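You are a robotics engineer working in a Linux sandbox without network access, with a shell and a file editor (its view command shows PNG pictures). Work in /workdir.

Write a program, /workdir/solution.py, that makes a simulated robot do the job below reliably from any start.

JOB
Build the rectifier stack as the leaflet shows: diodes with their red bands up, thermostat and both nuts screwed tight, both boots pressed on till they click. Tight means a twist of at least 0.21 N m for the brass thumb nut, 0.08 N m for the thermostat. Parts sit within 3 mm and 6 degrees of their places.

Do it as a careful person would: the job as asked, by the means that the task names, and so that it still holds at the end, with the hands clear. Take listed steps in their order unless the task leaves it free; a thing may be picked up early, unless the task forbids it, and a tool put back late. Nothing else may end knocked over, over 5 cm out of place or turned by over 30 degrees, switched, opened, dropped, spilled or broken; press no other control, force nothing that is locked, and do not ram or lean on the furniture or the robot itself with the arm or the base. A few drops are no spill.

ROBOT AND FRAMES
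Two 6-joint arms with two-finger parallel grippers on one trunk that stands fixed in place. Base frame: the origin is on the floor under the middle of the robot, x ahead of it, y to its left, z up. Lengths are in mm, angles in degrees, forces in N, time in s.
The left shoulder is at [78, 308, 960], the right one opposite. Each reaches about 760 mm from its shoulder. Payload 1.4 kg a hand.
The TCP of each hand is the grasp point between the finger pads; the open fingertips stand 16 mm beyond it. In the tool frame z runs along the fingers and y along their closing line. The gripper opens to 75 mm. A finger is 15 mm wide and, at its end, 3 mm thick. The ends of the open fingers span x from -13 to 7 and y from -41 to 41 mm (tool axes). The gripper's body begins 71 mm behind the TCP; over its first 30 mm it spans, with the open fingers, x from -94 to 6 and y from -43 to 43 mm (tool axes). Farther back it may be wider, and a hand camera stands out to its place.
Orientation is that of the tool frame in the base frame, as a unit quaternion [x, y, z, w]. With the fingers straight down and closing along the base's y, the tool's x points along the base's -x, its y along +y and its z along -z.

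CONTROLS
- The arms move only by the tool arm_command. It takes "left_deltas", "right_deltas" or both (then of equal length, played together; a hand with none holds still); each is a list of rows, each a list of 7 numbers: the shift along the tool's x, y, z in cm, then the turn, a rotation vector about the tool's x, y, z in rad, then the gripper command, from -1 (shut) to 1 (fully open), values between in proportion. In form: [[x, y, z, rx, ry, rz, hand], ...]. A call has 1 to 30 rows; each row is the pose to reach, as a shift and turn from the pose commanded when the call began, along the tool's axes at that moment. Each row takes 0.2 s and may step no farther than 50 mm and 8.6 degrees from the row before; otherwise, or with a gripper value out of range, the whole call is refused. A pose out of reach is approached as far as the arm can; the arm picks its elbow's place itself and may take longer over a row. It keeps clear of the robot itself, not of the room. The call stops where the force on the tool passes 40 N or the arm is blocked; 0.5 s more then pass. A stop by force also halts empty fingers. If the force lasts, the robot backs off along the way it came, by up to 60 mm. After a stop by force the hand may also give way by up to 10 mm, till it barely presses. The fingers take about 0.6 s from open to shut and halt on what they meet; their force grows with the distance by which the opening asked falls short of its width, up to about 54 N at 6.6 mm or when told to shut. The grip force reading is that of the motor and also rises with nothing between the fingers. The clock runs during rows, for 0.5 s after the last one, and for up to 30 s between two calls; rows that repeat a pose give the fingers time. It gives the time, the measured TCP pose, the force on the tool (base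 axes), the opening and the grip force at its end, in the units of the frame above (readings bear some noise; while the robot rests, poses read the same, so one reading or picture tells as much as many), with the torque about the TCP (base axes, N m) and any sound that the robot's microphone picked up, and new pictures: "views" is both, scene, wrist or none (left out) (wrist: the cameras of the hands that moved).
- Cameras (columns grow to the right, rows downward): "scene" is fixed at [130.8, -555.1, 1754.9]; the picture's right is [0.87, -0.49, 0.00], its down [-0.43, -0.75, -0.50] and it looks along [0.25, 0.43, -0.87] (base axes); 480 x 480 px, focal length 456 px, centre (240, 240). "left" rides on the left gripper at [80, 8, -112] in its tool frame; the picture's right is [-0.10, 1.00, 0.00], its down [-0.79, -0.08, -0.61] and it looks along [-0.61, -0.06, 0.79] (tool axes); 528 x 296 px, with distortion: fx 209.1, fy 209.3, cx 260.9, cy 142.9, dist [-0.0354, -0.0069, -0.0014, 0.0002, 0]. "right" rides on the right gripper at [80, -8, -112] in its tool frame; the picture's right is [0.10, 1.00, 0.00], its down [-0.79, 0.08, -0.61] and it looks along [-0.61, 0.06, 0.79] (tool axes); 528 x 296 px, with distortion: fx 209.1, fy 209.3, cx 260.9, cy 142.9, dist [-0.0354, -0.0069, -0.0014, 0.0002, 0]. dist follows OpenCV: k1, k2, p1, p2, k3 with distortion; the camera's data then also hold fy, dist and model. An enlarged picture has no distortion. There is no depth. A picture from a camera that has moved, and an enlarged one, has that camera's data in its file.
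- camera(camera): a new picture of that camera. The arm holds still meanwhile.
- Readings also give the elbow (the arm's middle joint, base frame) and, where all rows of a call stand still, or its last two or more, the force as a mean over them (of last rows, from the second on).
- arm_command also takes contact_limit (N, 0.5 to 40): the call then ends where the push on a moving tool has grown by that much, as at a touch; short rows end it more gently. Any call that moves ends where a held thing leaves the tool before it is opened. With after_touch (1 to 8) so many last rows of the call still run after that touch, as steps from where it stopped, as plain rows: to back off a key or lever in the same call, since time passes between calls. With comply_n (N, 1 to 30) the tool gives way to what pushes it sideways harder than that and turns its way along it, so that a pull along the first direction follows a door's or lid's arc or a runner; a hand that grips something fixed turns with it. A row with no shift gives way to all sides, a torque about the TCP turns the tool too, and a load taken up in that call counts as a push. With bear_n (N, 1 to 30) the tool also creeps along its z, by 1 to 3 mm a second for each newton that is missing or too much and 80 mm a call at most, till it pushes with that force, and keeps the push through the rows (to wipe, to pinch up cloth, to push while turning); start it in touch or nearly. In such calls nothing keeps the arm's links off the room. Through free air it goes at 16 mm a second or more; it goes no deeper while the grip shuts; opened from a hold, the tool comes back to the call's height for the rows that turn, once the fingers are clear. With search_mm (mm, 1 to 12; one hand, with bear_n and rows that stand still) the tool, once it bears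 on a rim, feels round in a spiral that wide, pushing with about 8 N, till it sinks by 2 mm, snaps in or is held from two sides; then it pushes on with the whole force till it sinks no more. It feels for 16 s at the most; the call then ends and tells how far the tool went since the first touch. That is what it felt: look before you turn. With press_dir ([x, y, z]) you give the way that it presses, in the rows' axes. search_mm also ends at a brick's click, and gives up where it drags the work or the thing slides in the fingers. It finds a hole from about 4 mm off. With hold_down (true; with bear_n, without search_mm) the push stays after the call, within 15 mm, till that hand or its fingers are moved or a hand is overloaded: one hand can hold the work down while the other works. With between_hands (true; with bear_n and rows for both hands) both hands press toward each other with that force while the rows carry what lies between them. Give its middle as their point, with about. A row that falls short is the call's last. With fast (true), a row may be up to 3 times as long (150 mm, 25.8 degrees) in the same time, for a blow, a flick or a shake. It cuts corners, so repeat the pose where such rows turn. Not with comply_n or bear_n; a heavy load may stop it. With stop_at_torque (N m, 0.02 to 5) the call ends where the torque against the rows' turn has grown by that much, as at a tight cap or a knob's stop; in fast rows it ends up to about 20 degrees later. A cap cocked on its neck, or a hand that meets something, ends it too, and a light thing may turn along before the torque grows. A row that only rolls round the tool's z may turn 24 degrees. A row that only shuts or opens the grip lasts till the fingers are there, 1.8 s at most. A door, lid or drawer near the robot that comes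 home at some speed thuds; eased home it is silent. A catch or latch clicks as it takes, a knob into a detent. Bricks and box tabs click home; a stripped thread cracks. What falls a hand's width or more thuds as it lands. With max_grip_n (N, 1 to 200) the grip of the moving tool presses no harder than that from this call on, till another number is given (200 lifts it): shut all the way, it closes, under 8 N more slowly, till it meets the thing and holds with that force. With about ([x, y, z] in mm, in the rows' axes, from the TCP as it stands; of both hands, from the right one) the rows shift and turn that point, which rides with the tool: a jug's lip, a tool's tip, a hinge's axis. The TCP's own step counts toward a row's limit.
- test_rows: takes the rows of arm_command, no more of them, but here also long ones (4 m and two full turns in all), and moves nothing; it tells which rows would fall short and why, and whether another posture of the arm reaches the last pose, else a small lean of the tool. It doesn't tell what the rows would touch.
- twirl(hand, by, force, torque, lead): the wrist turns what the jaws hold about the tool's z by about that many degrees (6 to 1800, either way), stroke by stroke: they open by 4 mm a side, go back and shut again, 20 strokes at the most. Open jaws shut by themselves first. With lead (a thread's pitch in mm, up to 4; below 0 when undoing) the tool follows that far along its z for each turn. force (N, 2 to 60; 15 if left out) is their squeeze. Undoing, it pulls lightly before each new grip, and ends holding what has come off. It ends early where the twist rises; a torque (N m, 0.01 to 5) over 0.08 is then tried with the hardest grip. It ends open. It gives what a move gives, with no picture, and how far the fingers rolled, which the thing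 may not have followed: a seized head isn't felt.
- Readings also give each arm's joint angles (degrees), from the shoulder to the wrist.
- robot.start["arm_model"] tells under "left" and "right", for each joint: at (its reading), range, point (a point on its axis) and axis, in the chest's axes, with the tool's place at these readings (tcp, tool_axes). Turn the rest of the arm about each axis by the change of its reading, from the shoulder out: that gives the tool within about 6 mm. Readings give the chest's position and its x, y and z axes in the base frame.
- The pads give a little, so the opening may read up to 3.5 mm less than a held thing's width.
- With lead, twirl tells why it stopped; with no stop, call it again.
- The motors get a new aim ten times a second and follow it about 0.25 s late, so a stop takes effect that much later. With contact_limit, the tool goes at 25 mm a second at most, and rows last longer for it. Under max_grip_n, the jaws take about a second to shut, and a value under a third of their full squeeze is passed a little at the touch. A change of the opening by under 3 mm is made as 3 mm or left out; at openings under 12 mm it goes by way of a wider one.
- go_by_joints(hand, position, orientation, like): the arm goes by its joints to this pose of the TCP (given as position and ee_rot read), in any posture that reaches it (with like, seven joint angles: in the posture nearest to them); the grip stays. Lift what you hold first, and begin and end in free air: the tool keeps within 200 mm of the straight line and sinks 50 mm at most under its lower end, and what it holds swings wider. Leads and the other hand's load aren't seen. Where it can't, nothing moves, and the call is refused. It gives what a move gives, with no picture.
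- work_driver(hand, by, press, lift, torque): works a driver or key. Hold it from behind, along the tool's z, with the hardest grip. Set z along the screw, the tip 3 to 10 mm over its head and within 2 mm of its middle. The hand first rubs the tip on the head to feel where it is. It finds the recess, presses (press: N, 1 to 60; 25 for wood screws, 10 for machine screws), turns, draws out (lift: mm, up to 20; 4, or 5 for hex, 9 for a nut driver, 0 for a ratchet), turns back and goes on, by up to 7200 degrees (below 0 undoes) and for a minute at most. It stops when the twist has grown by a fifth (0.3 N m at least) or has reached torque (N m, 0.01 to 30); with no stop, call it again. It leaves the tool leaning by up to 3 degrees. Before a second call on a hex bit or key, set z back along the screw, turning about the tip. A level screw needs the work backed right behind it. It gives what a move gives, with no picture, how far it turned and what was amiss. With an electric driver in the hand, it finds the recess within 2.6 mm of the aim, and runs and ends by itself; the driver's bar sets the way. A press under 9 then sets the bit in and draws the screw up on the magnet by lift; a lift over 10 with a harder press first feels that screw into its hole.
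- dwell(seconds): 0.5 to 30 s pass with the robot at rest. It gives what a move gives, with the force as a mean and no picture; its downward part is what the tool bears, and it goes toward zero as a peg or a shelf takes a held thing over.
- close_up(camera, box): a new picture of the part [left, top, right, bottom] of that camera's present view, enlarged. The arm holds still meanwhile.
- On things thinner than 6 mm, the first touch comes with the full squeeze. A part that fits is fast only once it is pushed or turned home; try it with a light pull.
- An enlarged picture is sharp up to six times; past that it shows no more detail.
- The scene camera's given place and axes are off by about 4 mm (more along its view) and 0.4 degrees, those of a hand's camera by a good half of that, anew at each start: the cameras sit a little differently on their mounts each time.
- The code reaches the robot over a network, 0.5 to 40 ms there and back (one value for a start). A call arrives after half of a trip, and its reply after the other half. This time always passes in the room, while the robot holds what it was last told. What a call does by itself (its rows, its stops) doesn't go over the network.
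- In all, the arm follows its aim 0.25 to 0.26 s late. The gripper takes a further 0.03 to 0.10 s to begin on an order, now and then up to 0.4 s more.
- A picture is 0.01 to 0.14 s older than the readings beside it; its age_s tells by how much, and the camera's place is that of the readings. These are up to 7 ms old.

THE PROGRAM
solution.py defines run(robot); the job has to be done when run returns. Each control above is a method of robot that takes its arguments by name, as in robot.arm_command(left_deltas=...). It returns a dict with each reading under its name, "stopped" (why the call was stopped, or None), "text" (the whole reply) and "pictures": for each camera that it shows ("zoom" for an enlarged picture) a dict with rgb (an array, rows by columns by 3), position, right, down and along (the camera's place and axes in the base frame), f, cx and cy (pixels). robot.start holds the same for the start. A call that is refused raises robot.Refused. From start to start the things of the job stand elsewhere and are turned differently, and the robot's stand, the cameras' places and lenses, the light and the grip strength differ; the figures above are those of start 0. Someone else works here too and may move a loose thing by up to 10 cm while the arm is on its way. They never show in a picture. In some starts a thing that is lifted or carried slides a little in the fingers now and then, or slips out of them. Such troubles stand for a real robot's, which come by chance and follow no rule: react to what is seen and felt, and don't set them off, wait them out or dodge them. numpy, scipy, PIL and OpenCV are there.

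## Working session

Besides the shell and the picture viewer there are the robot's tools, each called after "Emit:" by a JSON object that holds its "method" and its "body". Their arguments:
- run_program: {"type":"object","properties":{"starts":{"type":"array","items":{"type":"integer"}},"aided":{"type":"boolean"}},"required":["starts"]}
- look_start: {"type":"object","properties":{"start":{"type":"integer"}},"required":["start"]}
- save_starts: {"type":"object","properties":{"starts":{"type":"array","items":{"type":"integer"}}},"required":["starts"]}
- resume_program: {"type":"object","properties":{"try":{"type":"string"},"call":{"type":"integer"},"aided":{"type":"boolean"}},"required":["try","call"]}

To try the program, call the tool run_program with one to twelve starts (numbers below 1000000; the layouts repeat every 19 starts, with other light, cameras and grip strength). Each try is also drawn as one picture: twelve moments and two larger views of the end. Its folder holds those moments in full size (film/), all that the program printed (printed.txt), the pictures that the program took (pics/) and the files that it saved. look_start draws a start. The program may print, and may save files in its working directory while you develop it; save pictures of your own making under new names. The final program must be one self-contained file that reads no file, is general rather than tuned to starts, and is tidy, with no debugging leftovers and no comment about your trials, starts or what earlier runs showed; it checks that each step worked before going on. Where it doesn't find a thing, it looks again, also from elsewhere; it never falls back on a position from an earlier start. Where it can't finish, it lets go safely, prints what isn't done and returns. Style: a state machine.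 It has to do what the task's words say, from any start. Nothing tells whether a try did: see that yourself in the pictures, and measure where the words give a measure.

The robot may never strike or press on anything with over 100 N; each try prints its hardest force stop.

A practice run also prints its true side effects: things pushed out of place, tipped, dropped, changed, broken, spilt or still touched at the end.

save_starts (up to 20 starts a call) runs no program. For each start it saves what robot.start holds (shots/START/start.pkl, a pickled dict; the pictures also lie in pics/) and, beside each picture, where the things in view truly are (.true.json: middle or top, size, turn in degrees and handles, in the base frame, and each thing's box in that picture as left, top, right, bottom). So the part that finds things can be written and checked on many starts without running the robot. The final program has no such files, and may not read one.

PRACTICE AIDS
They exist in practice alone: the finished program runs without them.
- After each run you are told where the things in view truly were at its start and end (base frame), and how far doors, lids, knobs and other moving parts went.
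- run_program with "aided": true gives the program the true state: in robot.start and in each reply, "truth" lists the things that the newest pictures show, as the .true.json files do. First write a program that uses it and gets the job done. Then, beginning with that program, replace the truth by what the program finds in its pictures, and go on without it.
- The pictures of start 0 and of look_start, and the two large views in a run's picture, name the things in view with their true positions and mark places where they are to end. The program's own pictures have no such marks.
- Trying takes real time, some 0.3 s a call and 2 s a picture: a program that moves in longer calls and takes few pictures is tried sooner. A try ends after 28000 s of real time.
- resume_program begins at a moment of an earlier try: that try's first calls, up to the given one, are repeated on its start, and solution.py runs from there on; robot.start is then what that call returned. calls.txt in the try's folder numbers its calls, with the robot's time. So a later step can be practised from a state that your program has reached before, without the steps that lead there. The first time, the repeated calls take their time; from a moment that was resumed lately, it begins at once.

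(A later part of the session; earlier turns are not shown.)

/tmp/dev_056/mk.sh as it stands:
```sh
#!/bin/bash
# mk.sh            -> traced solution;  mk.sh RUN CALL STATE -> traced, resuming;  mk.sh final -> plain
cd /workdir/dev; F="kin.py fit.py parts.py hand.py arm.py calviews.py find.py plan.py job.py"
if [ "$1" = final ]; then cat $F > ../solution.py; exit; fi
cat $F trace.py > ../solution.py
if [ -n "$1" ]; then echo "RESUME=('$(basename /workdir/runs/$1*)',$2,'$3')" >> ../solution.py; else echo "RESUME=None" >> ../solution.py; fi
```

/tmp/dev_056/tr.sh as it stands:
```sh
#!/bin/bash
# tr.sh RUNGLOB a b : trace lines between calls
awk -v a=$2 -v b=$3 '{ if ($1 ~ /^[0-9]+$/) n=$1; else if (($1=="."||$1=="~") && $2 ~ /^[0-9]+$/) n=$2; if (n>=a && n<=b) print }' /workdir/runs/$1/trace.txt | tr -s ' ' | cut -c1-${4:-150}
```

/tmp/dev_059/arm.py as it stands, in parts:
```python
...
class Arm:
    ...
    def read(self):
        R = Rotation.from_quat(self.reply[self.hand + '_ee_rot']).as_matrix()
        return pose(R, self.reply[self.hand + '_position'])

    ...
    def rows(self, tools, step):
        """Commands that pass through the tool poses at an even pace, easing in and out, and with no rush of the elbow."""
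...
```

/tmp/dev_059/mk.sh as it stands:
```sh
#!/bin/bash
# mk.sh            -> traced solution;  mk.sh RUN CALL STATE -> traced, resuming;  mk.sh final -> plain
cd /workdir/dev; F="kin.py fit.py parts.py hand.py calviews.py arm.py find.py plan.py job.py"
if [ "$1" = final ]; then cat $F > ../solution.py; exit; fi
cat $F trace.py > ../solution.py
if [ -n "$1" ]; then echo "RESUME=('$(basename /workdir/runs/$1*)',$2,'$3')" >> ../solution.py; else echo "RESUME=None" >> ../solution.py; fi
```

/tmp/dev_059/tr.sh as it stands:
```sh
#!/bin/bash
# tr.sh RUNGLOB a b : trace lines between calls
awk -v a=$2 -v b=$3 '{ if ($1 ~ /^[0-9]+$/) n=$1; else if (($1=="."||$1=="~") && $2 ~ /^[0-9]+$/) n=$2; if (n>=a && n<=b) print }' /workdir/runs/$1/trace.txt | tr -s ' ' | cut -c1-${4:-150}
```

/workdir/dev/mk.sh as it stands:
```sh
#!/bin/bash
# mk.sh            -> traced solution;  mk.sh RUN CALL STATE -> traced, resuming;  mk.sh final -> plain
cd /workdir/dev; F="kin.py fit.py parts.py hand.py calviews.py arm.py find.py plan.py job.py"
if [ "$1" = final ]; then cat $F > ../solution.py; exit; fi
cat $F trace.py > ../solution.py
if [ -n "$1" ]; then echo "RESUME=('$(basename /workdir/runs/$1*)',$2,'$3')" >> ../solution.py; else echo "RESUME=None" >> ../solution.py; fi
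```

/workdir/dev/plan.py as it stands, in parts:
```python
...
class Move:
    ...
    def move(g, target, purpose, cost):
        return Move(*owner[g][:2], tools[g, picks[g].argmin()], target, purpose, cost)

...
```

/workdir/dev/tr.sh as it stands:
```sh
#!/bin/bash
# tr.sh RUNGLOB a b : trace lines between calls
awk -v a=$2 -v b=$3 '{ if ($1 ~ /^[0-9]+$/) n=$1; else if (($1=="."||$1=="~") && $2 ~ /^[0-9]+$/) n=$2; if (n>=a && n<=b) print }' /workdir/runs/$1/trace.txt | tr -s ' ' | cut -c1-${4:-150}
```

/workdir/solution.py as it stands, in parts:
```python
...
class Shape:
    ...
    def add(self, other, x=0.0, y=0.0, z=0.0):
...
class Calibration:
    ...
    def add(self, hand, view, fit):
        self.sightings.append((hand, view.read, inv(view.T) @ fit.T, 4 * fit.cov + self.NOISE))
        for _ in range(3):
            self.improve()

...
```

View /tmp/a.png

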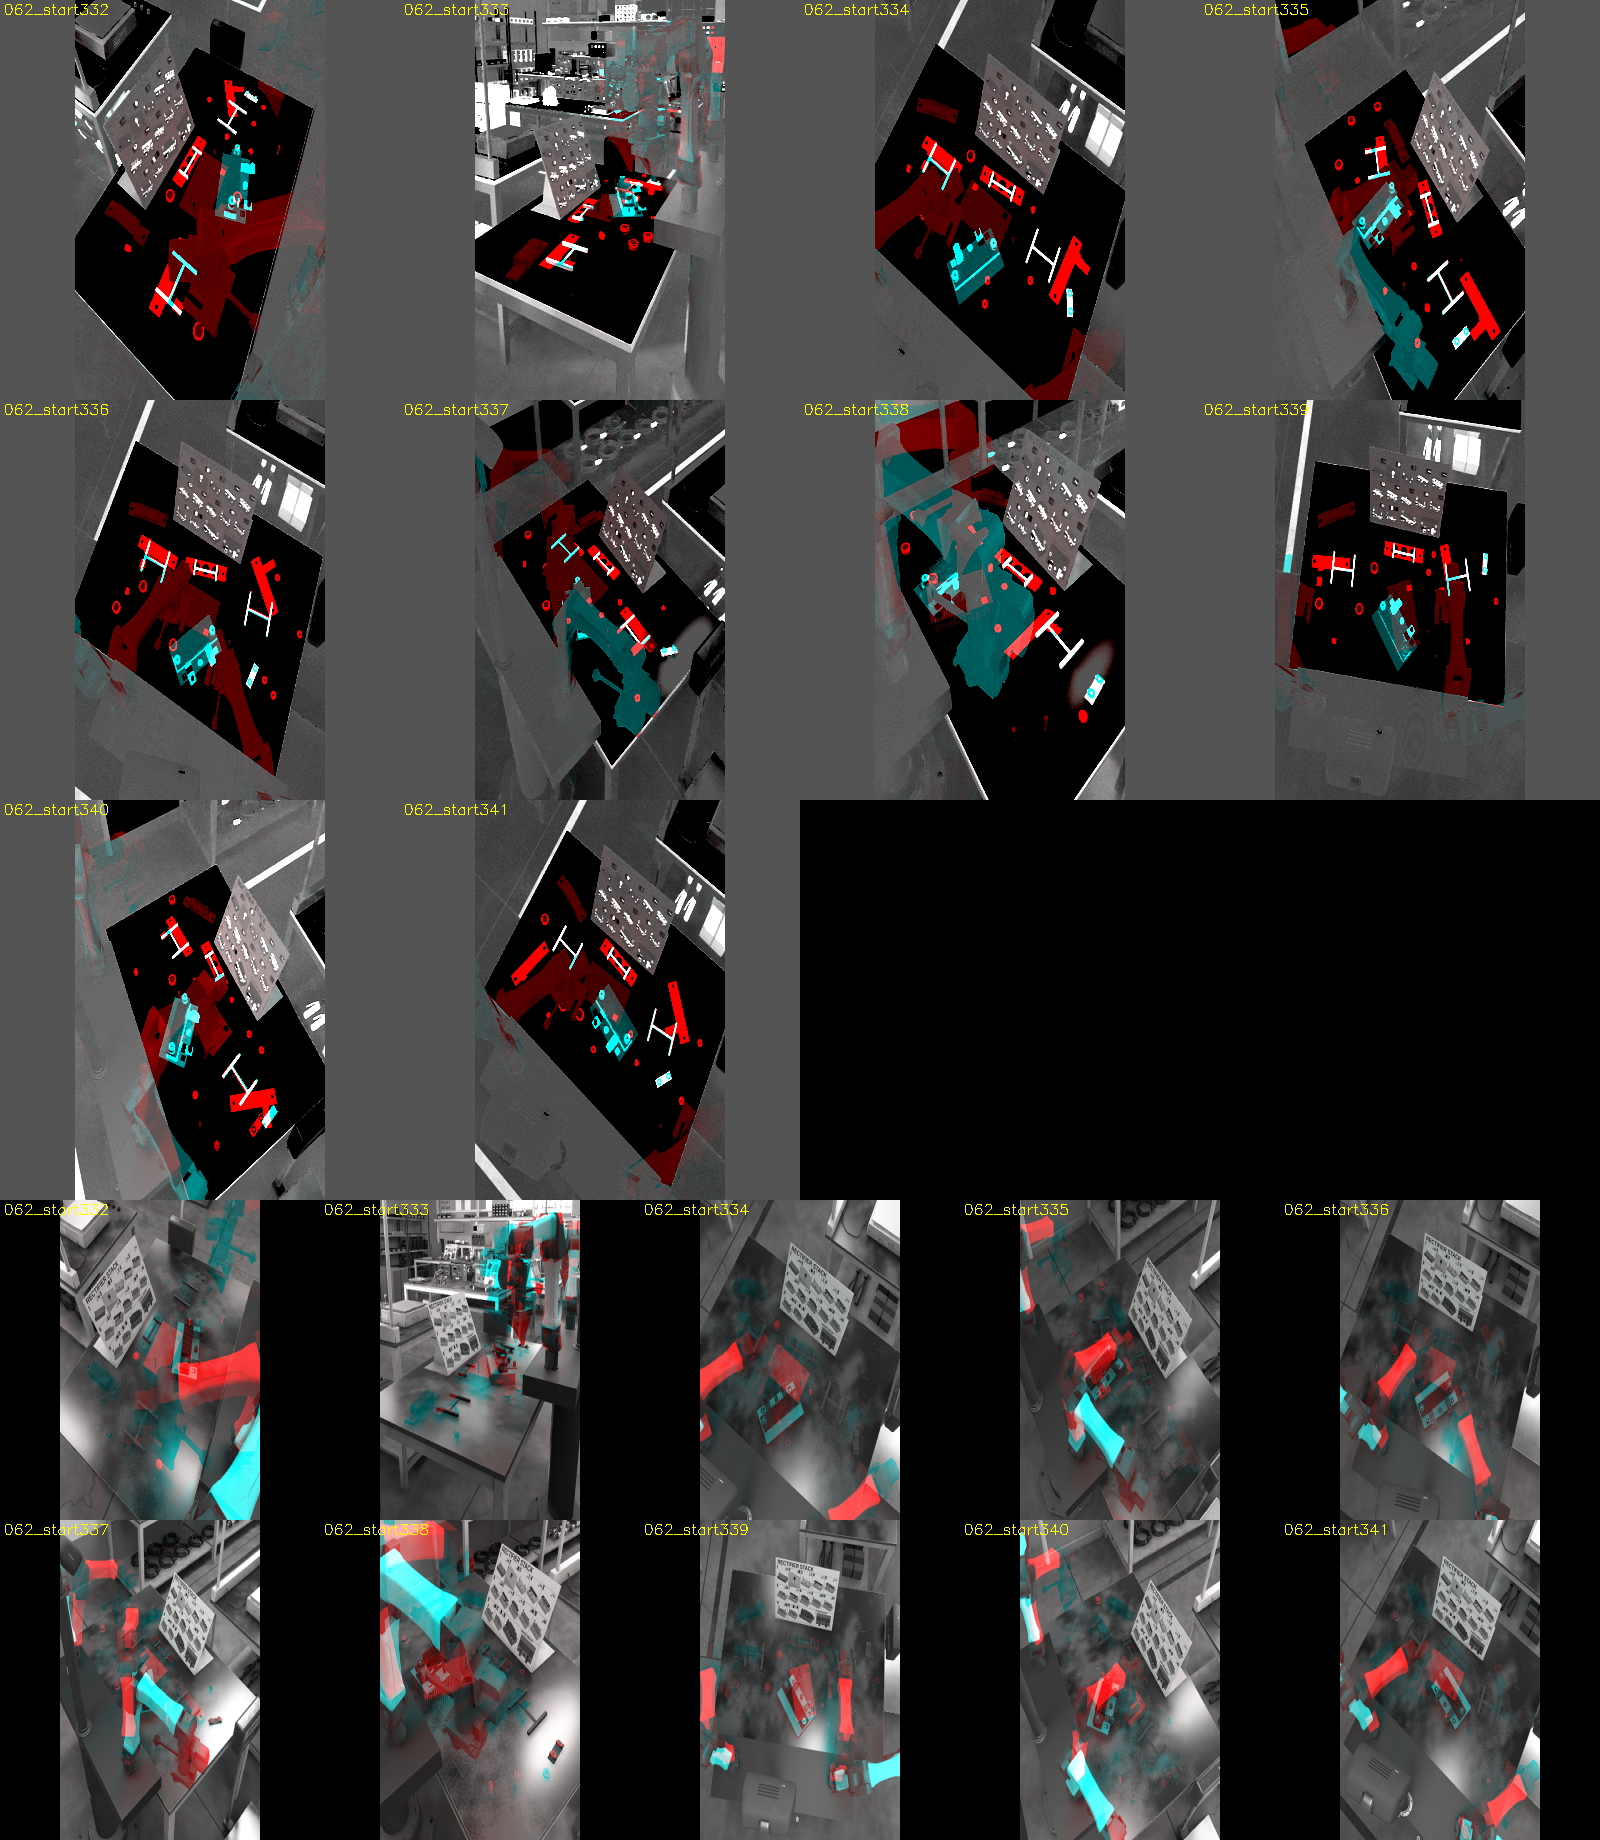

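```bash
cd /workdir/dev; for a in "333 413 426" "335 352 380" "339 420 432"; do set -- $a; echo "== $1"; ./tr.sh "062*$1" $2 $3 230 | tac | awk '!/~/ || !s[$2 $3]++' | tac | grep -v anchor; done
```

```text
== 333
 ~ 413 look_at_base 0.84/0.85 n122 d [-0.54 -0.35 1.1] r [-0.26 0.05 -0.25]
 ~ 413 look_at_seat 0.86/0.87 n176 d [0.06 0.12 -0.36] r [0.07 -0.11 0.50]
 CHECK 0.86 176 [-0.02 0.08 0.42] -0.36 0.20 
413 CHOOSE_PART 
413 PLAN upper heat sink
 move relay left lean 43 w 57 cost 13.8 from [618 615 732] r 641 to [355 515 730]
413 INSPECT upper heat sink
 ~ 417 look_at 0.67/0.71 n546 d [1.1 1.5 -5.0] r [0.95 -0.64 0.59]
417 GRASP upper heat sink
 . 418 l grasp z 764.8 lag [1.2 0.33 0.00] [-0.10 0.40 -0.20] F [2 0 0] tq -0.04 gap 71.4 
 . 419 l grasp z 759.1 lag [0.57 0.71 -0.71] [-0.10 0.20 -0.30] F [7 3 -1] tq 0.00 gap 71.4 
 . 420 l grip z 766.5 lag [3.1 4.8 6.7] [1.2 -0.50 0.00] F [-6 -3 5] tq 0.04 gap 56.7 
 . 421 l rise z 778.5 lag [-9.9 -5.9 -11.0] [-1.7 2.8 -0.90] F [-2 0 -6] tq 0.03 gap 54.2 
421 CARRY upper heat sink
 ~ 422 look_in_hand 0.33/0.35 n165 d [4.0 0.72 10.4] r [1.9 15.7 -1.6]
422 SET_DOWN upper heat sink
 TROUBLE a part slipped out of the fingers
423 RECOVER upper heat sink
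 . 424 l grip z 822.4 lag [-0.30 0.40 0.10] [0.00 0.00 0.00] F [1 1 -1] tq 0.04 gap 71.0 
 . 425 l rise z 865.3 lag [0.45 0.50 -2.0] [-0.10 0.10 -0.10] F [0 1 -1] tq -0.02 gap 71.0 
426 SEARCH upper heat sink
 at [617 610 731] 0.74
== 335
352 PLAN upper bar
 move relay right lean 53 w 50 cost 16.7 from [577 -585 736] r 589 to [380 -235 730]
 cpu 13.3
352 INSPECT upper bar
 ~ 355 look_at 0.90/0.90 n173 d [-0.52 0.15 -0.77] r [0.26 0.28 -0.08]
355 GRASP upper bar
 . 356 r grasp z 753.0 lag [-1.1 1.4 0.41] [-0.00 0.30 0.20] F [2 0 1] tq 0.00 gap 64.0 
 . 357 r grasp z 749.3 lag [-0.24 0.26 1.8] [-0.10 0.20 0.20] F [-1 1 0] tq 0.04 gap 64.0 
 . 358 r grip z 748.4 lag [0.06 0.16 0.94] [-0.20 0.20 0.10] F [3 -1 2] tq -0.01 gap 49.5 
 . 359 r rise z 767.2 lag [-2.4 5.3 -10.4] [1.5 1.0 0.60] F [-1 0 -5] tq -0.04 gap 49.5 
359 CARRY upper bar
 ~ 360 look_in_hand 0.86/0.87 n148 d [1.4 -0.11 -0.27] r [0.03 0.13 -0.02]
360 SET_DOWN upper bar
 ~ 363 look_in_hand 0.80/0.80 n156 d [0.12 0.03 0.05] r [-0.03 0.06 -0.02]
 . 364 r set_down z 749.0 lag [-12.0 -1.7 -9.2] [-0.40 3.6 -0.50] F [1 -1 -1] tq 0.04 gap 49.5 
 . 365 r set_down z 745.2 lag [-9.5 -0.16 -7.7] [-0.20 3.0 -0.40] F [0 0 -1] tq 0.04 gap 49.5 
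 . 366 r grip z 751.7 lag [-1.1 0.34 -1.1] [-0.10 0.20 -0.20] F [0 0 0] tq -0.03 gap 63.4 
 . 367 r rise z 789.9 lag [-0.45 -0.60 -0.87] [-0.00 -0.20 -0.10] F [0 0 -3] tq -0.01 gap 63.4 
 ~ 368 look_at 0.86/0.87 n190 d [3.2 -0.28 -0.31] r [-0.05 0.07 -0.24]
368 PLAN upper bar
 move build right lean 9 w 50 cost 3.1 from [383 -235 730] r 329 to [363 -60 799]
368 INSPECT upper bar
 ~ 370 look_at 0.94/0.94 n207 d [-1.3 1.3 -0.50] r [-0.01 0.05 0.28]
370 GRASP upper bar
 . 371 r grasp z 752.4 lag [-0.28 0.63 1.1] [0.00 -0.00 -0.10] F [-1 -1 2] tq 0.00 gap 63.4 
 . 372 r grasp z 745.5 lag [-0.19 -0.41 1.1] [-0.10 -0.00 -0.20] F [-1 -1 6] tq -0.01 gap 63.4 
 . 373 r grasp z 745.1 lag [-0.57 -0.61 3.1] [-0.10 0.10 -0.20] F [-4 1 12] tq -0.04 gap 63.4 
 . 374 r grip z 745.3 lag [-0.47 -1.1 3.3] [-0.20 0.30 0.00] F [1 0 9] tq -0.01 gap 49.5 
 . 375 r rise z 769.9 lag [-2.7 0.02 -2.1] [-0.10 0.40 0.00] F [4 0 -6] tq 0.01 gap 49.5 
375 CARRY upper bar
 ~ 376 look_in_hand 0.93/0.93 n158 d [0.63 -0.08 0.54] r [-0.09 -0.20 0.31]
 TROUBLE a part slipped out of the fingers
377 RECOVER upper bar
 . 378 r grip z 880.4 lag [-0.10 0.10 -0.30] [0.10 0.00 0.00] F [0 0 0] tq -0.03 gap 64.0 
 . 379 r rise z 924.3 lag [0.55 1.3 -1.4] [0.00 0.00 -0.00] F [1 1 -2] tq 0.02 gap 64.0 
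380 SEARCH upper bar
 at [403 -176 730] 0.83
== 339
420 PLAN upper heat sink
 move relay left lean 36 w 57 cost 8.8 from [664 323 732] r 604 to [480 165 730]
420 INSPECT upper heat sink
 ~ 423 look_at 0.82/0.82 n587 d [0.66 -2.0 -1.1] r [-0.43 -0.15 -0.13]
423 GRASP upper heat sink
 . 424 l grasp z 767.9 lag [-0.31 1.0 0.01] [0.10 0.10 -0.00] F [-10 -2 2] tq 0.04 gap 71.6 
 . 425 l grasp z 764.5 lag [-0.08 1.6 1.1] [0.00 0.20 -0.00] F [0 0 1] tq -0.02 gap 71.6 
 . 426 l grip z 764.6 lag [0.42 1.2 1.2] [0.30 -0.40 -0.20] F [4 1 3] tq -0.02 gap 56.8 
 . 427 l rise z 784.2 lag [-8.2 1.4 -9.4] [0.50 2.3 0.30] F [1 0 -5] tq 0.01 gap 56.4 
427 CARRY upper heat sink
 ~ 428 look_in_hand 0.81/0.83 n568 d [0.51 -1.4 0.59] r [-1.3 0.26 0.87]
428 SET_DOWN upper heat sink
 TROUBLE a part slipped out of the fingers
429 RECOVER upper heat sink
 . 430 l grip z 820.6 lag [0.00 0.50 0.30] [0.00 0.00 0.00] F [-1 -1 -2] tq 0.01 gap 71.0 
 . 431 l rise z 865.0 lag [0.02 -1.1 -0.30] [-0.10 0.00 -0.20] F [0 -1 -2] tq 0.00 gap 71.0 
432 SEARCH upper heat sink
 at [593 309 734] 0.64
```

```bash
cd /workdir/runs; cat > /tmp/st.py <<'E'
import glob,re,collections,sys
C=collections.defaultdict(lambda:[0,0]); rows=[]
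for f in sorted(glob.glob('/workdir/runs/0[4-6]*_start*/trace.txt')):
    L=open(f).read().split('\n'); move=None; part=None; held=None
    for l in L:
        m=re.match(r'(\d+) ([A-Z_]+) ?(.*)',l)
        if m:
            n,st,part=int(m[1]),m[2],m[3].strip()
            if st=='CARRY' and held is None and move:
                held=(part,move[0],move[2]); C[held][0]+=1
                if move[2]=='57': rows.append([f.split('/')[3],n,move[1],move[3],'ok'])
            if st in('VERIFY','PLAN','SEARCH','SURVEY','SITE_BASE'): held=None
        m=re.match(r'\s+move (\w+) \w+ lean (-?\d+) w ([\d.]+).* r (\d+)',l)
        if m: move=m.groups()
        if 'TROUBLE' in l and 'slipped' in l and held:
            C[held][1]+=1
            if held[2]=='57': rows[-1][-1]='SLIP'
            held=None
for k,v in sorted(C.items()): print(k,v,'%.0f%%'%(100*v[1]/v[0]))
print([r for r in rows if r[-1]=='SLIP'])
E
python3 /tmp/st.py
```

```text
('blue boot', 'build', '19.0') [89, 0] 0%
('blue boot', 'relay', '19.0') [57, 0] 0%
('blue boot', 'relay', '23') [3, 0] 0%
('collar', 'build', '28') [174, 0] 0%
('collar', 'relay', '28') [66, 0] 0%
('diode', 'build', '42') [271, 5] 2%
('diode', 'relay', '42') [35, 1] 3%
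('locator', 'build', '54') [89, 0] 0%
('locator', 'relay', '11') [73, 1] 1%
('locator', 'relay', '54') [1, 0] 0%
('lower bar', 'build', '50') [90, 2] 2%
('lower bar', 'relay', '50') [2, 0] 0%
('nut', 'build', '28.8') [167, 4] 2%
('nut', 'relay', '28.8') [36, 0] 0%
('red boot', 'build', '19.0') [81, 0] 0%
('red boot', 'relay', '19.0') [27, 0] 0%
('red boot', 'relay', '23') [3, 0] 0%
('sleeve', 'build', '14') [178, 0] 0%
('sleeve', 'relay', '14') [36, 0] 0%
('thermostat', 'build', '22') [90, 0] 0%
('thermostat', 'relay', '22') [99, 0] 0%
('thermostat', 'relay', '27') [13, 0] 0%
('upper bar', 'build', '50') [92, 4] 4%
('upper bar', 'relay', '50') [35, 0] 0%
('upper heat sink', 'build', '54') [87, 0] 0%
('upper heat sink', 'relay', '54') [12, 0] 0%
('upper heat sink', 'relay', '57') [66, 2] 3%
('washer', 'build', '24') [169, 0] 0%
('washer', 'relay', '24') [24, 0] 0%
[['062_start333', 421, '43', '641', 'SLIP'], ['062_start339', 427, '36', '604', 'SLIP']]
```

```bash
cd /workdir/dev
rm -rf /tmp/dev_062; mkdir /tmp/dev_062; cp *.py *.sh /tmp/dev_062; ./mk.sh final; cd ..; wc -l solution.py; awk '{ if (length($0)>m) m=length($0) } END {print m}' solution.py; python3 - <<'E'
import ast,re,builtins,collections
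s=open('/workdir/solution.py').read(); t=ast.parse(s)
names=collections.Counter(re.findall(r'[A-Za-z_][A-Za-z_0-9]*',s))
defs=set()
for n in ast.walk(t):
    if isinstance(n,(ast.FunctionDef,ast.ClassDef)): defs.add(n.name)
    if isinstance(n,ast.Name) and isinstance(n.ctx,ast.Store): defs.add(n.id)
    if isinstance(n,ast.Attribute) and isinstance(n.ctx,ast.Store): defs.add(n.attr)
    if isinstance(n,ast.arg): defs.add(n.arg)
    if isinstance(n,ast.alias): defs.add(n.asname or n.name)
print('used once:',sorted(d for d in defs if names[d]==1))
print('undefined:',sorted({n.id for n in ast.walk(t) if isinstance(n,ast.Name) and isinstance(n.ctx,ast.Load)}-defs-set(dir(builtins))))
E
grep -n -i -E "open\(|pickle|truth|print\(|imwrite|sleep|trial|earlier run|debug|TODO" solution.py | cut -c1-160; sed -n 1,30p solution.py
```

```text
3042 solution.py
128
used once: ['calibrate', 'choose_part', 'insert', 'inspect', 'press', 'put_back', 'set_down', 'site_base', 'tow']
undefined: []
1637:        return 8 * ramp(cells_at(self.off_leaflet, apply(T, footprint(kind))).min(), 45, 10)
1733:            outline = np.r_[footprint(load.kind), np.vstack(load.kind.shape.hulls())]
1770:def footprint(kind):
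1806:        fit = scene.floor_room(apply(T, footprint(kind)) + spots[:, None], [thing]).min(1)
1818:    pts = apply(thing.T, footprint(thing.kind))
2989:            print('Not done: the rest of a bar may be out of its place.')
3025:            print('Stopped: %s.' % self.trouble)
3026:            print('Not done: ' + ', '.join(dict.fromkeys(kind.name for kind, _ in self.steps)))
3028:            print('The rectifier stack is built.')
"""Builds the rectifier stack with two arms, as a state machine (class Job, at the end).

The hand cameras find each part by its colours and fit a model of its edges. The arms are calibrated on the lower
heat sink, which is then towed within easy reach. Each part is grasped, looked at in the hand, set on its place
and looked at again before the next one follows. Lengths are in mm; a pose is a 4 x 4 matrix.
"""
import copy
from collections import Counter
from enum import Enum, auto
from functools import lru_cache, partial
from itertools import product

import cv2
import numpy as np
from scipy.spatial.transform import Rotation

# -------------------------------------------------------------------- geometry

AHEAD, UP = np.array([1.0, 0.0, 0.0]), np.array([0.0, 0.0, 1.0])
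TABLE_Z = 730.0


def unit(v):
    v = np.asarray(v, float)
    return v / np.linalg.norm(v)


def ramp(x, a, b):
    return np.clip((x - a) / (b - a), 0, 1)
```

Emit:
{"method": "run_program", "body": {"starts": [342,343,344,345,346,347,348,349,350,351]}}

```text
start 342: the program ran to its end; ended at 1865 s after 892 calls; force stops 0; side effects: none; picture: runs/063_start342/film.png
truly, at the start (base frame, mm): lower heat sink middle [509.0, 70.0, 785.0], turned -99.0 degrees; lower bus bar middle [552.0, 395.0, 752.0], turned -90.0 degrees; upper bus bar middle [527.0, -205.0, 748.0], turned 154.0 degrees; diode locator middle [681.0, 70.0, 745.0], turned -82.0 degrees; disc diode middle [420.0, 355.0, 740.0], turned -126.0 degrees; disc diode middle [347.0, 439.0, 740.0], turned 25.0 degrees; disc diode middle [352.0, 165.0, 740.0], turned -121.0 degrees; upper heat sink middle [767.0, 454.0, 748.0], turned 18.0 degrees; stud sleeve middle [405.0, -368.0, 748.0], turned 154.0 degrees; insulating collar middle [358.0, 25.0, 734.0], turned -57.0 degrees; thrust washer middle [539.0, -370.0, 743.0], turned -89.0 degrees; stud sleeve middle [257.0, -198.0, 748.0], turned -51.0 degrees; insulating collar middle [473.0, -398.0, 734.0], turned -167.0 degrees; thrust washer middle [591.0, -369.0, 743.0], turned -89.0 degrees; blue terminal boot middle [333.0, 511.0, 739.0], turned -55.0 degrees; red terminal boot middle [341.0, 361.0, 739.0], turned 105.0 degrees
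truly, at the end (base frame, mm): lower heat sink middle [395.0, 51.0, 785.0], turned -56.0 degrees; lower bus bar middle [366.0, 32.0, 785.0], turned -56.0 degrees; upper bus bar middle [368.0, 32.0, 809.0], turned -56.0 degrees; diode locator middle [395.0, 51.0, 782.0], turned 124.0 degrees; disc diode middle [396.0, 51.0, 789.0], turned -139.0 degrees; disc diode middle [365.0, 95.0, 789.0], turned -77.0 degrees; disc diode middle [423.0, 7.0, 789.0], turned -178.0 degrees; upper heat sink middle [395.0, 52.0, 821.0], turned -56.0 degrees; stud sleeve middle [450.0, -29.0, 793.0], turned 158.0 degrees; insulating collar middle [341.0, 132.0, 817.0], turned -116.0 degrees; thrust washer middle [342.0, 131.0, 822.0], turned 77.0 degrees; stud sleeve middle [341.0, 132.0, 793.0], turned -67.0 degrees; insulating collar middle [450.0, -29.0, 816.0], turned 162.0 degrees; thrust washer middle [450.0, -29.0, 822.0], turned 47.0 degrees; blue terminal boot middle [298.0, 54.0, 791.0], turned -143.0 degrees; red terminal boot middle [363.0, -39.0, 814.0], turned -162.0 degrees
The rectifier stack is built.

start 343: the program ran to its end; ended at 1556 s after 771 calls; force stops 0; side effects: none; picture: runs/063_start343/film.png
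truly, at the start (base frame, mm): lower heat sink middle [347.0, 195.0, 785.0], turned 175.0 degrees; lower bus bar middle [520.0, 504.0, 752.0], turned -87.0 degrees; upper bus bar middle [331.0, -137.0, 748.0], turned -38.0 degrees; diode locator middle [625.0, 187.0, 745.0], turned -79.0 degrees; disc diode middle [364.0, 412.0, 740.0], turned 164.0 degrees; disc diode middle [272.0, 367.0, 740.0], turned 179.0 degrees; disc diode middle [408.0, 324.0, 740.0], turned 15.0 degrees; upper heat sink middle [639.0, 446.0, 748.0], turned -90.0 degrees; stud sleeve middle [516.0, 195.0, 748.0], turned 16.0 degrees; insulating collar middle [535.0, 150.0, 734.0], turned -128.0 degrees; thrust washer middle [481.0, -330.0, 743.0], turned -79.0 degrees; stud sleeve middle [733.0, -80.0, 748.0], turned 69.0 degrees; insulating collar middle [584.0, -17.0, 734.0], turned 176.0 degrees; thrust washer middle [532.0, -320.0, 743.0], turned -79.0 degrees; blue terminal boot middle [336.0, 486.0, 739.0], turned -162.0 degrees; red terminal boot middle [332.0, 549.0, 739.0], turned 108.0 degrees
truly, at the end (base frame, mm): lower heat sink middle [340.0, 120.0, 785.0], turned 146.0 degrees; lower bus bar middle [359.0, 147.0, 785.0], turned 146.0 degrees; upper bus bar middle [359.0, 147.0, 809.0], turned 146.0 degrees; diode locator middle [341.0, 119.0, 782.0], turned -34.0 degrees; disc diode middle [297.0, 149.0, 789.0], turned 25.0 degrees; disc diode middle [384.0, 90.0, 789.0], turned -176.0 degrees; disc diode middle [340.0, 118.0, 789.0], turned -92.0 degrees; upper heat sink middle [341.0, 119.0, 821.0], turned -34.0 degrees; stud sleeve middle [421.0, 65.0, 793.0], turned 1.0 degrees; insulating collar middle [420.0, 65.0, 817.0], turned -151.0 degrees; thrust washer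 middle [420.0, 65.0, 822.0], turned 80.0 degrees; insulating collar middle [259.0, 174.0, 816.0], turned -86.0 degrees; thrust washer middle [260.0, 174.0, 822.0], turned 78.0 degrees; blue terminal boot middle [430.0, 153.0, 791.0], turned 97.0 degrees; red terminal boot middle [337.0, 215.0, 814.0], turned 74.0 degrees; brass thumb nut middle [420.0, 66.0, 831.0], turned -114.0 degrees
The rectifier stack is built.

start 344: the program ran to its end; ended at 1806 s after 866 calls; force stops 0; side effects: none; picture: runs/063_start344/film.png
truly, at the start (base frame, mm): lower heat sink middle [387.0, -81.0, 785.0], turned 3.0 degrees; lower bus bar middle [538.0, 231.0, 752.0], turned -87.0 degrees; upper bus bar middle [374.0, -385.0, 747.0], turned 165.0 degrees; diode locator middle [657.0, -60.0, 745.0], turned -77.0 degrees; disc diode middle [506.0, 402.0, 740.0], turned 152.0 degrees; disc diode middle [311.0, 178.0, 740.0], turned 143.0 degrees; disc diode middle [237.0, 316.0, 740.0], turned 146.0 degrees; upper heat sink middle [757.0, 346.0, 748.0], turned -82.0 degrees; stud sleeve middle [447.0, -249.0, 748.0], turned -160.0 degrees; insulating collar middle [635.0, -599.0, 734.0], turned 177.0 degrees; thrust washer middle [531.0, -564.0, 743.0], turned -70.0 degrees; stud sleeve middle [636.0, -284.0, 748.0], turned -71.0 degrees; insulating collar middle [441.0, -567.0, 734.0], turned 84.0 degrees; thrust washer middle [579.0, -546.0, 743.0], turned -70.0 degrees; blue terminal boot middle [407.0, 268.0, 739.0], turned -32.0 degrees; red terminal boot middle [632.0, 105.0, 739.0], turned 98.0 degrees
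truly, at the end (base frame, mm): lower heat sink middle [354.0, -43.0, 785.0], turned -13.0 degrees; lower bus bar middle [346.0, -77.0, 785.0], turned -13.0 degrees; upper bus bar middle [346.0, -76.0, 809.0], turned -14.0 degrees; diode locator middle [354.0, -43.0, 782.0], turned -14.0 degrees; disc diode middle [405.0, -56.0, 789.0], turned 109.0 degrees; disc diode middle [354.0, -43.0, 789.0], turned 41.0 degrees; disc diode middle [302.0, -32.0, 789.0], turned 87.0 degrees; upper heat sink middle [354.0, -44.0, 821.0], turned -13.0 degrees; stud sleeve middle [260.0, -21.0, 793.0], turned -115.0 degrees; insulating collar middle [449.0, -66.0, 816.0], turned -171.0 degrees; thrust washer middle [260.0, -20.0, 822.0], turned 1.0 degrees; stud sleeve middle [449.0, -66.0, 793.0], turned -47.0 degrees; insulating collar middle [260.0, -20.0, 817.0], turned 97.0 degrees; thrust washer middle [448.0, -65.0, 822.0], turned -13.0 degrees; blue terminal boot middle [282.0, -108.0, 791.0], turned 149.0 degrees; red terminal boot middle [390.0, -133.0, 814.0], turned -119.0 degrees
The rectifier stack is built.

start 345: the program ran to its end; ended at 1910 s after 919 calls; force stops 0; side effects: none; picture: runs/063_start345/film.png
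truly, at the start (base frame, mm): lower heat sink middle [545.0, 85.0, 785.0], turned -90.0 degrees; lower bus bar middle [591.0, 360.0, 752.0], turned 105.0 degrees; upper bus bar middle [644.0, -225.0, 749.0], turned 158.0 degrees; diode locator middle [724.0, 35.0, 745.0], turned -103.0 degrees; disc diode middle [398.0, 589.0, 740.0], turned 27.0 degrees; disc diode middle [357.0, 173.0, 740.0], turned 116.0 degrees; disc diode middle [386.0, 414.0, 740.0], turned -65.0 degrees; upper heat sink middle [731.0, 381.0, 748.0], turned -88.0 degrees; stud sleeve middle [340.0, -360.0, 748.0], turned 102.0 degrees; insulating collar middle [442.0, -186.0, 734.0], turned 3.0 degrees; thrust washer middle [565.0, -411.0, 743.0], turned -82.0 degrees; stud sleeve middle [646.0, 105.0, 748.0], turned 56.0 degrees; insulating collar middle [490.0, -71.0, 734.0], turned 131.0 degrees; thrust washer middle [616.0, -404.0, 743.0], turned -82.0 degrees; blue terminal boot middle [449.0, 501.0, 739.0], turned -75.0 degrees; red terminal boot middle [397.0, 237.0, 739.0], turned 96.0 degrees
truly, at the end (base frame, mm): lower heat sink middle [402.0, -24.0, 785.0], turned -125.0 degrees; lower bus bar middle [374.0, -5.0, 785.0], turned -125.0 degrees; upper bus bar middle [374.0, -5.0, 809.0], turned -125.0 degrees; diode locator middle [402.0, -24.0, 782.0], turned -125.0 degrees; disc diode middle [372.0, -68.0, 789.0], turned -98.0 degrees; disc diode middle [402.0, -24.0, 789.0], turned 112.0 degrees; disc diode middle [434.0, 19.0, 789.0], turned -160.0 degrees; upper heat sink middle [402.0, -25.0, 821.0], turned 55.0 degrees; stud sleeve middle [346.0, -104.0, 793.0], turned 88.0 degrees; insulating collar middle [458.0, 55.0, 817.0], turned 57.0 degrees; thrust washer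 middle [458.0, 56.0, 822.0], turned 34.0 degrees; insulating collar middle [346.0, -104.0, 816.0], turned 123.0 degrees; blue terminal boot middle [370.0, 66.0, 791.0], turned 171.0 degrees; red terminal boot middle [305.0, -25.0, 814.0], turned 119.0 degrees; brass thumb nut middle [346.0, -103.0, 830.0], turned 23.0 degrees; brass thumb nut middle [458.0, 55.0, 831.0], turned 91.0 degrees
The rectifier stack is built.

start 346: the program ran to its end; ended at 1684 s after 817 calls; force stops 0; side effects: none; picture: runs/063_start346/film.png
truly, at the start (base frame, mm): lower heat sink middle [406.0, 220.0, 785.0], turned 114.0 degrees; lower bus bar middle [495.0, 500.0, 752.0], turned -92.0 degrees; upper bus bar middle [581.0, -158.0, 744.0], turned -17.0 degrees; diode locator middle [585.0, 216.0, 745.0], turned -80.0 degrees; disc diode middle [238.0, 655.0, 740.0], turned 171.0 degrees; disc diode middle [287.0, 566.0, 740.0], turned 129.0 degrees; disc diode middle [494.0, 679.0, 740.0], turned -67.0 degrees; upper heat sink middle [738.0, 589.0, 748.0], turned 137.0 degrees; stud sleeve middle [180.0, 52.0, 748.0], turned -116.0 degrees; insulating collar middle [529.0, 35.0, 734.0], turned -159.0 degrees; thrust washer middle [538.0, -317.0, 743.0], turned -59.0 degrees; stud sleeve middle [306.0, 29.0, 748.0], turned -86.0 degrees; insulating collar middle [399.0, -304.0, 734.0], turned 156.0 degrees; thrust washer middle [582.0, -290.0, 743.0], turned -59.0 degrees; blue terminal boot middle [195.0, 592.0, 739.0], turned 72.0 degrees; red terminal boot middle [609.0, 379.0, 739.0], turned -145.0 degrees
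truly, at the end (base frame, mm): lower heat sink middle [342.0, 138.0, 785.0], turned 153.0 degrees; lower bus bar middle [358.0, 168.0, 785.0], turned 153.0 degrees; upper bus bar middle [357.0, 169.0, 809.0], turned 153.0 degrees; diode locator middle [343.0, 138.0, 782.0], turned -27.0 degrees; disc diode middle [390.0, 113.0, 789.0], turned 97.0 degrees; disc diode middle [342.0, 137.0, 789.0], turned -4.0 degrees; upper heat sink middle [341.0, 139.0, 821.0], turned 153.0 degrees; stud sleeve middle [256.0, 183.0, 793.0], turned -173.0 degrees; insulating collar middle [428.0, 93.0, 817.0], turned -130.0 degrees; thrust washer middle [255.0, 182.0, 822.0], turned 15.0 degrees; stud sleeve middle [428.0, 94.0, 793.0], turned -38.0 degrees; insulating collar middle [256.0, 182.0, 816.0], turned -25.0 degrees; thrust washer middle [429.0, 93.0, 822.0], turned 60.0 degrees; blue terminal boot middle [428.0, 182.0, 791.0], turned 82.0 degrees; red terminal boot middle [328.0, 234.0, 814.0], turned 104.0 degrees; brass thumb nut middle [429.0, 94.0, 831.0], turned 20.0 degrees
The rectifier stack is built.

start 347: the program ran to its end; ended at 1553 s after 770 calls; force stops 1, the hardest at 40 N; side effects: none; picture: runs/063_start347/film.png
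truly, at the start (base frame, mm): lower heat sink middle [343.0, -157.0, 785.0], turned -172.0 degrees; lower bus bar middle [529.0, 224.0, 752.0], turned -91.0 degrees; upper bus bar middle [425.0, -628.0, 740.0], turned -175.0 degrees; diode locator middle [544.0, -132.0, 745.0], turned -76.0 degrees; disc diode middle [509.0, 391.0, 740.0], turned -173.0 degrees; disc diode middle [447.0, -27.0, 740.0], turned -86.0 degrees; disc diode middle [221.0, 363.0, 740.0], turned -142.0 degrees; upper heat sink middle [637.0, 128.0, 748.0], turned 89.0 degrees; stud sleeve middle [594.0, -349.0, 748.0], turned -25.0 degrees; insulating collar middle [612.0, -530.0, 734.0], turned -45.0 degrees; thrust washer middle [476.0, -583.0, 743.0], turned -64.0 degrees; stud sleeve middle [367.0, -381.0, 748.0], turned 18.0 degrees; insulating collar middle [386.0, -334.0, 734.0], turned 111.0 degrees; thrust washer middle [523.0, -561.0, 743.0], turned -64.0 degrees; blue terminal boot middle [180.0, 32.0, 739.0], turned -105.0 degrees; red terminal boot middle [253.0, 148.0, 739.0], turned 44.0 degrees
truly, at the end (base frame, mm): lower heat sink middle [343.0, -157.0, 785.0], turned -172.0 degrees; lower bus bar middle [340.0, -124.0, 785.0], turned -172.0 degrees; upper bus bar middle [339.0, -125.0, 809.0], turned -172.0 degrees; diode locator middle [344.0, -158.0, 782.0], turned -172.0 degrees; disc diode middle [291.0, -164.0, 789.0], turned 115.0 degrees; disc diode middle [344.0, -158.0, 789.0], turned -123.0 degrees; disc diode middle [396.0, -150.0, 789.0], turned 91.0 degrees; upper heat sink middle [342.0, -158.0, 821.0], turned 8.0 degrees; stud sleeve middle [247.0, -171.0, 793.0], turned 64.0 degrees; insulating collar middle [247.0, -171.0, 816.0], turned -31.0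 degrees; thrust washer middle [247.0, -171.0, 822.0], turned -32.0 degrees; stud sleeve middle [439.0, -145.0, 793.0], turned 19.0 degrees; insulating collar middle [439.0, -145.0, 817.0], turned 109.0 degrees; thrust washer middle [439.0, -145.0, 822.0], turned 22.0 degrees; blue terminal boot middle [389.0, -73.0, 791.0], turned -4.0 degrees; red terminal boot middle [278.0, -88.0, 814.0], turned 73.0 degrees
The rectifier stack is built.

start 348: the program ran to its end; ended at 1983 s after 969 calls; force stops 0; side effects: none; picture: runs/063_start348/film.png
truly, at the start (base frame, mm): lower heat sink middle [575.0, 157.0, 785.0], turned 91.0 degrees; lower bus bar middle [613.0, 438.0, 752.0], turned -85.0 degrees; upper bus bar middle [399.0, -175.0, 740.0], turned 81.0 degrees; diode locator middle [710.0, 147.0, 745.0], turned -87.0 degrees; disc diode middle [331.0, 290.0, 740.0], turned -56.0 degrees; disc diode middle [419.0, 351.0, 740.0], turned -91.0 degrees; disc diode middle [313.0, 598.0, 740.0], turned 60.0 degrees; upper heat sink middle [735.0, 443.0, 748.0], turned -90.0 degrees; stud sleeve middle [474.0, 171.0, 748.0], turned -161.0 degrees; insulating collar middle [656.0, -6.0, 734.0], turned 113.0 degrees; thrust washer middle [539.0, -308.0, 743.0], turned -101.0 degrees; stud sleeve middle [783.0, -275.0, 748.0], turned 130.0 degrees; insulating collar middle [409.0, 123.0, 734.0], turned 8.0 degrees; thrust washer middle [590.0, -317.0, 743.0], turned -101.0 degrees; blue terminal boot middle [648.0, 592.0, 739.0], turned -141.0 degrees; red terminal boot middle [426.0, 555.0, 739.0], turned 90.0 degrees
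truly, at the end (base frame, mm): lower heat sink middle [351.0, 79.0, 785.0], turned 93.0 degrees; lower bus bar middle [384.0, 81.0, 785.0], turned 93.0 degrees; upper bus bar middle [384.0, 82.0, 809.0], turned 93.0 degrees; diode locator middle [350.0, 79.0, 782.0], turned -87.0 degrees; disc diode middle [350.0, 79.0, 789.0], turned -23.0 degrees; disc diode middle [347.0, 132.0, 789.0], turned -13.0 degrees; upper heat sink middle [350.0, 80.0, 821.0], turned 93.0 degrees; stud sleeve middle [346.0, 177.0, 793.0], turned -8.0 degrees; thrust washer middle [356.0, -17.0, 822.0], turned 138.0 degrees; stud sleeve middle [356.0, -17.0, 793.0], turned 127.0 degrees; insulating collar middle [346.0, 176.0, 816.0], turned 53.0 degrees; thrust washer middle [345.0, 176.0, 822.0], turned -101.0 degrees; blue terminal boot middle [431.0, 28.0, 791.0], turned -83.0 degrees; red terminal boot middle [425.0, 140.0, 814.0], turned 79.0 degrees; brass thumb nut middle [356.0, -18.0, 831.0], turned -18.0 degrees; brass thumb nut middle [346.0, 176.0, 830.0], turned 29.0 degrees
The rectifier stack is built.

start 349: the program ran to its end; ended at 2040 s after 989 calls; force stops 0; side effects: none; picture: runs/063_start349/film.png
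truly, at the start (base frame, mm): lower heat sink middle [495.0, 85.0, 785.0], turned -90.0 degrees; lower bus bar middle [563.0, 405.0, 752.0], turned -104.0 degrees; upper bus bar middle [555.0, -346.0, 747.0], turned -12.0 degrees; diode locator middle [675.0, 63.0, 745.0], turned -89.0 degrees; disc diode middle [293.0, 161.0, 740.0], turned -124.0 degrees; disc diode middle [603.0, 234.0, 740.0], turned -83.0 degrees; disc diode middle [376.0, 65.0, 740.0], turned -68.0 degrees; upper heat sink middle [736.0, 453.0, 748.0], turned 83.0 degrees; stud sleeve middle [585.0, -70.0, 748.0], turned 2.0 degrees; insulating collar middle [302.0, -52.0, 734.0], turned -158.0 degrees; thrust washer middle [438.0, -435.0, 743.0], turned -55.0 degrees; stud sleeve middle [252.0, -240.0, 748.0], turned -81.0 degrees; insulating collar middle [248.0, -19.0, 734.0], turned 77.0 degrees; thrust washer middle [481.0, -406.0, 743.0], turned -55.0 degrees; blue terminal boot middle [577.0, 575.0, 739.0], turned -145.0 degrees; red terminal boot middle [268.0, 411.0, 739.0], turned -177.0 degrees
truly, at the end (base frame, mm): lower heat sink middle [418.0, 0.0, 785.0], turned -57.0 degrees; lower bus bar middle [391.0, -17.0, 785.0], turned -57.0 degrees; upper bus bar middle [390.0, -18.0, 809.0], turned -57.0 degrees; diode locator middle [419.0, 1.0, 782.0], turned 123.0 degrees; disc diode middle [419.0, 0.0, 789.0], turned -152.0 degrees; disc diode middle [390.0, 45.0, 789.0], turned -125.0 degrees; disc diode middle [448.0, -44.0, 789.0], turned -171.0 degrees; upper heat sink middle [418.0, 0.0, 821.0], turned 123.0 degrees; insulating collar middle [365.0, 82.0, 817.0], turned -144.0 degrees; thrust washer middle [471.0, -81.0, 822.0], turned 48.0 degrees; stud sleeve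 middle [471.0, -81.0, 793.0], turned -136.0 degrees; insulating collar middle [472.0, -81.0, 816.0], turned -28.0 degrees; thrust washer middle [364.0, 82.0, 822.0], turned 78.0 degrees; blue terminal boot middle [323.0, 5.0, 791.0], turned 112.0 degrees; red terminal boot middle [384.0, -90.0, 814.0], turned -128.0 degrees; brass thumb nut middle [364.0, 81.0, 831.0], turned -54.0 degrees
The rectifier stack is built.

start 350: the program ran to its end; ended at 1785 s after 863 calls; force stops 0; side effects: none; picture: runs/063_start350/film.png
truly, at the start (base frame, mm): lower heat sink middle [509.0, 96.0, 785.0], turned -92.0 degrees; lower bus bar middle [579.0, 435.0, 752.0], turned 86.0 degrees; upper bus bar middle [420.0, -129.0, 745.0], turned -7.0 degrees; diode locator middle [676.0, 76.0, 745.0], turned -94.0 degrees; disc diode middle [358.0, 384.0, 740.0], turned 31.0 degrees; disc diode middle [334.0, 457.0, 740.0], turned -89.0 degrees; disc diode middle [393.0, 291.0, 740.0], turned 159.0 degrees; upper heat sink middle [685.0, 435.0, 748.0], turned -90.0 degrees; stud sleeve middle [490.0, 277.0, 748.0], turned -1.0 degrees; insulating collar middle [359.0, 123.0, 734.0], turned 114.0 degrees; thrust washer middle [587.0, -310.0, 743.0], turned -81.0 degrees; stud sleeve middle [338.0, -312.0, 748.0], turned -157.0 degrees; insulating collar middle [649.0, -146.0, 734.0], turned -112.0 degrees; thrust washer middle [639.0, -302.0, 743.0], turned -81.0 degrees; blue terminal boot middle [452.0, 457.0, 739.0], turned -83.0 degrees; red terminal boot middle [334.0, 564.0, 739.0], turned -64.0 degrees
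truly, at the end (base frame, mm): lower heat sink middle [375.0, 84.0, 785.0], turned -41.0 degrees; lower bus bar middle [352.0, 58.0, 785.0], turned -42.0 degrees; upper bus bar middle [353.0, 59.0, 809.0], turned -41.0 degrees; diode locator middle [374.0, 84.0, 782.0], turned 139.0 degrees; disc diode middle [334.0, 120.0, 789.0], turned -11.0 degrees; disc diode middle [414.0, 49.0, 789.0], turned 155.0 degrees; disc diode middle [374.0, 85.0, 789.0], turned 148.0 degrees; upper heat sink middle [375.0, 85.0, 821.0], turned 138.0 degrees; stud sleeve middle [302.0, 148.0, 793.0], turned -30.0 degrees; insulating collar middle [302.0, 148.0, 817.0], turned 70.0 degrees; thrust washer middle [302.0, 148.0, 822.0], turned 8.0 degrees; stud sleeve middle [447.0, 19.0, 793.0], turned -32.0 degrees; insulating collar middle [448.0, 20.0, 816.0], turned -156.0 degrees; thrust washer middle [448.0, 19.0, 822.0], turned -154.0 degrees; blue terminal boot middle [281.0, 62.0, 791.0], turned -106.0 degrees; red terminal boot middle [365.0, -11.0, 814.0], turned -139.0 degrees
The rectifier stack is built.

start 351: the program ran to its end; ended at 1707 s after 817 calls; force stops 0; side effects: none; picture: runs/063_start351/film.png
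truly, at the start (base frame, mm): lower heat sink middle [524.0, 95.0, 785.0], turned -89.0 degrees; lower bus bar middle [486.0, 396.0, 752.0], turned -89.0 degrees; upper bus bar middle [574.0, -376.0, 749.0], turned -57.0 degrees; diode locator middle [648.0, 24.0, 745.0], turned -94.0 degrees; disc diode middle [660.0, 189.0, 740.0], turned -73.0 degrees; disc diode middle [344.0, 460.0, 740.0], turned -164.0 degrees; disc diode middle [377.0, 38.0, 740.0], turned -130.0 degrees; upper heat sink middle [786.0, 362.0, 748.0], turned -180.0 degrees; stud sleeve middle [452.0, -129.0, 748.0], turned -59.0 degrees; insulating collar middle [709.0, -296.0, 734.0], turned 13.0 degrees; thrust washer middle [475.0, -431.0, 743.0], turned -95.0 degrees; stud sleeve middle [269.0, -241.0, 748.0], turned 114.0 degrees; insulating collar middle [534.0, -174.0, 734.0], turned -102.0 degrees; thrust washer middle [527.0, -436.0, 743.0], turned -95.0 degrees; blue terminal boot middle [612.0, 503.0, 739.0], turned 178.0 degrees; red terminal boot middle [723.0, 424.0, 739.0], turned 10.0 degrees
truly, at the end (base frame, mm): lower heat sink middle [407.0, 25.0, 785.0], turned -72.0 degrees; lower bus bar middle [375.0, 15.0, 785.0], turned -72.0 degrees; upper bus bar middle [375.0, 14.0, 809.0], turned -72.0 degrees; diode locator middle [407.0, 26.0, 782.0], turned -72.0 degrees; disc diode middle [391.0, 77.0, 789.0], turned 94.0 degrees; disc diode middle [424.0, -24.0, 789.0], turned -142.0 degrees; upper heat sink middle [407.0, 26.0, 821.0], turned 108.0 degrees; stud sleeve middle [377.0, 118.0, 793.0], turned -16.0 degrees; insulating collar middle [437.0, -67.0, 816.0], turned 73.0 degrees; thrust washer middle [378.0, 117.0, 822.0], turned 69.0 degrees; stud sleeve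 middle [437.0, -67.0, 793.0], turned 97.0 degrees; insulating collar middle [378.0, 117.0, 817.0], turned -42.0 degrees; thrust washer middle [438.0, -67.0, 822.0], turned 70.0 degrees; blue terminal boot middle [315.0, 54.0, 791.0], turned 164.0 degrees; red terminal boot middle [350.0, -52.0, 814.0], turned -151.0 degrees; brass thumb nut middle [377.0, 117.0, 831.0], turned 165.0 degrees
The rectifier stack is built.
```

```bash
cd /workdir/dev; cp ../solution.py /workdir/dev/final_063.py.txt; ls ../runs/063_start347 ; head -c 1200 ../runs/063_start347/calls.txt; echo; grep -c . ../runs/063_start347/calls.txt; python3 -c "
from PIL import Image
print(Image.open('/workdir/runs/063_start347/film.png').size)"
```

```text
calls.txt
film
film.png
pics
printed.txt
solution.py
1 3.4 s arm_command
2 6.7 s arm_command
3 7.5 s go_by_joints
4 9.4 s arm_command
5 9.4 s close_up
6 11.6 s arm_command
7 11.6 s close_up
8 13.7 s arm_command
9 13.8 s close_up
10 15.9 s arm_command
11 15.9 s close_up
12 18.1 s arm_command
13 18.1 s close_up
14 20.2 s arm_command
15 20.3 s close_up
16 22.4 s arm_command
17 22.4 s close_up
18 24.6 s arm_command
19 24.6 s close_up
20 26.8 s arm_command
21 26.8 s close_up
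22 29.3 s arm_command
23 30.1 s go_by_joints
24 32.0 s arm_command
25 32.0 s close_up
26 34.2 s arm_command
27 34.2 s close_up
28 36.3 s arm_command
29 36.3 s close_up
30 38.5 s arm_command
31 38.5 s close_up
32 40.6 s arm_command
33 40.6 s close_up
34 42.8 s arm_command
35 42.8 s close_up
36 44.9 s arm_command
37 45.0 s close_up
38 47.1 s arm_command
39 47.1 s close_up
40 49.3 s arm_command
41 49.3 s close_up
42 51.8 s arm_command
43 54.0 s go_by_joints
44 60.0 s arm_command
45 60.0 s close_up
46 63.5 s arm_command
47 63.5 s close_up
48 68.9 s arm_command
49 68.9 s close_up
50 73.4 s arm_command
51 73.4 s close_up
52 78.2 s arm_command
53 78.3 s close_up
54 83.2 s arm_command
55 83.2 s close_up
56 86.6 s arm_command
57 86.6 s close_up
58 89.6 s arm_command
59 89.6 s 
770
(1280, 1000)
```

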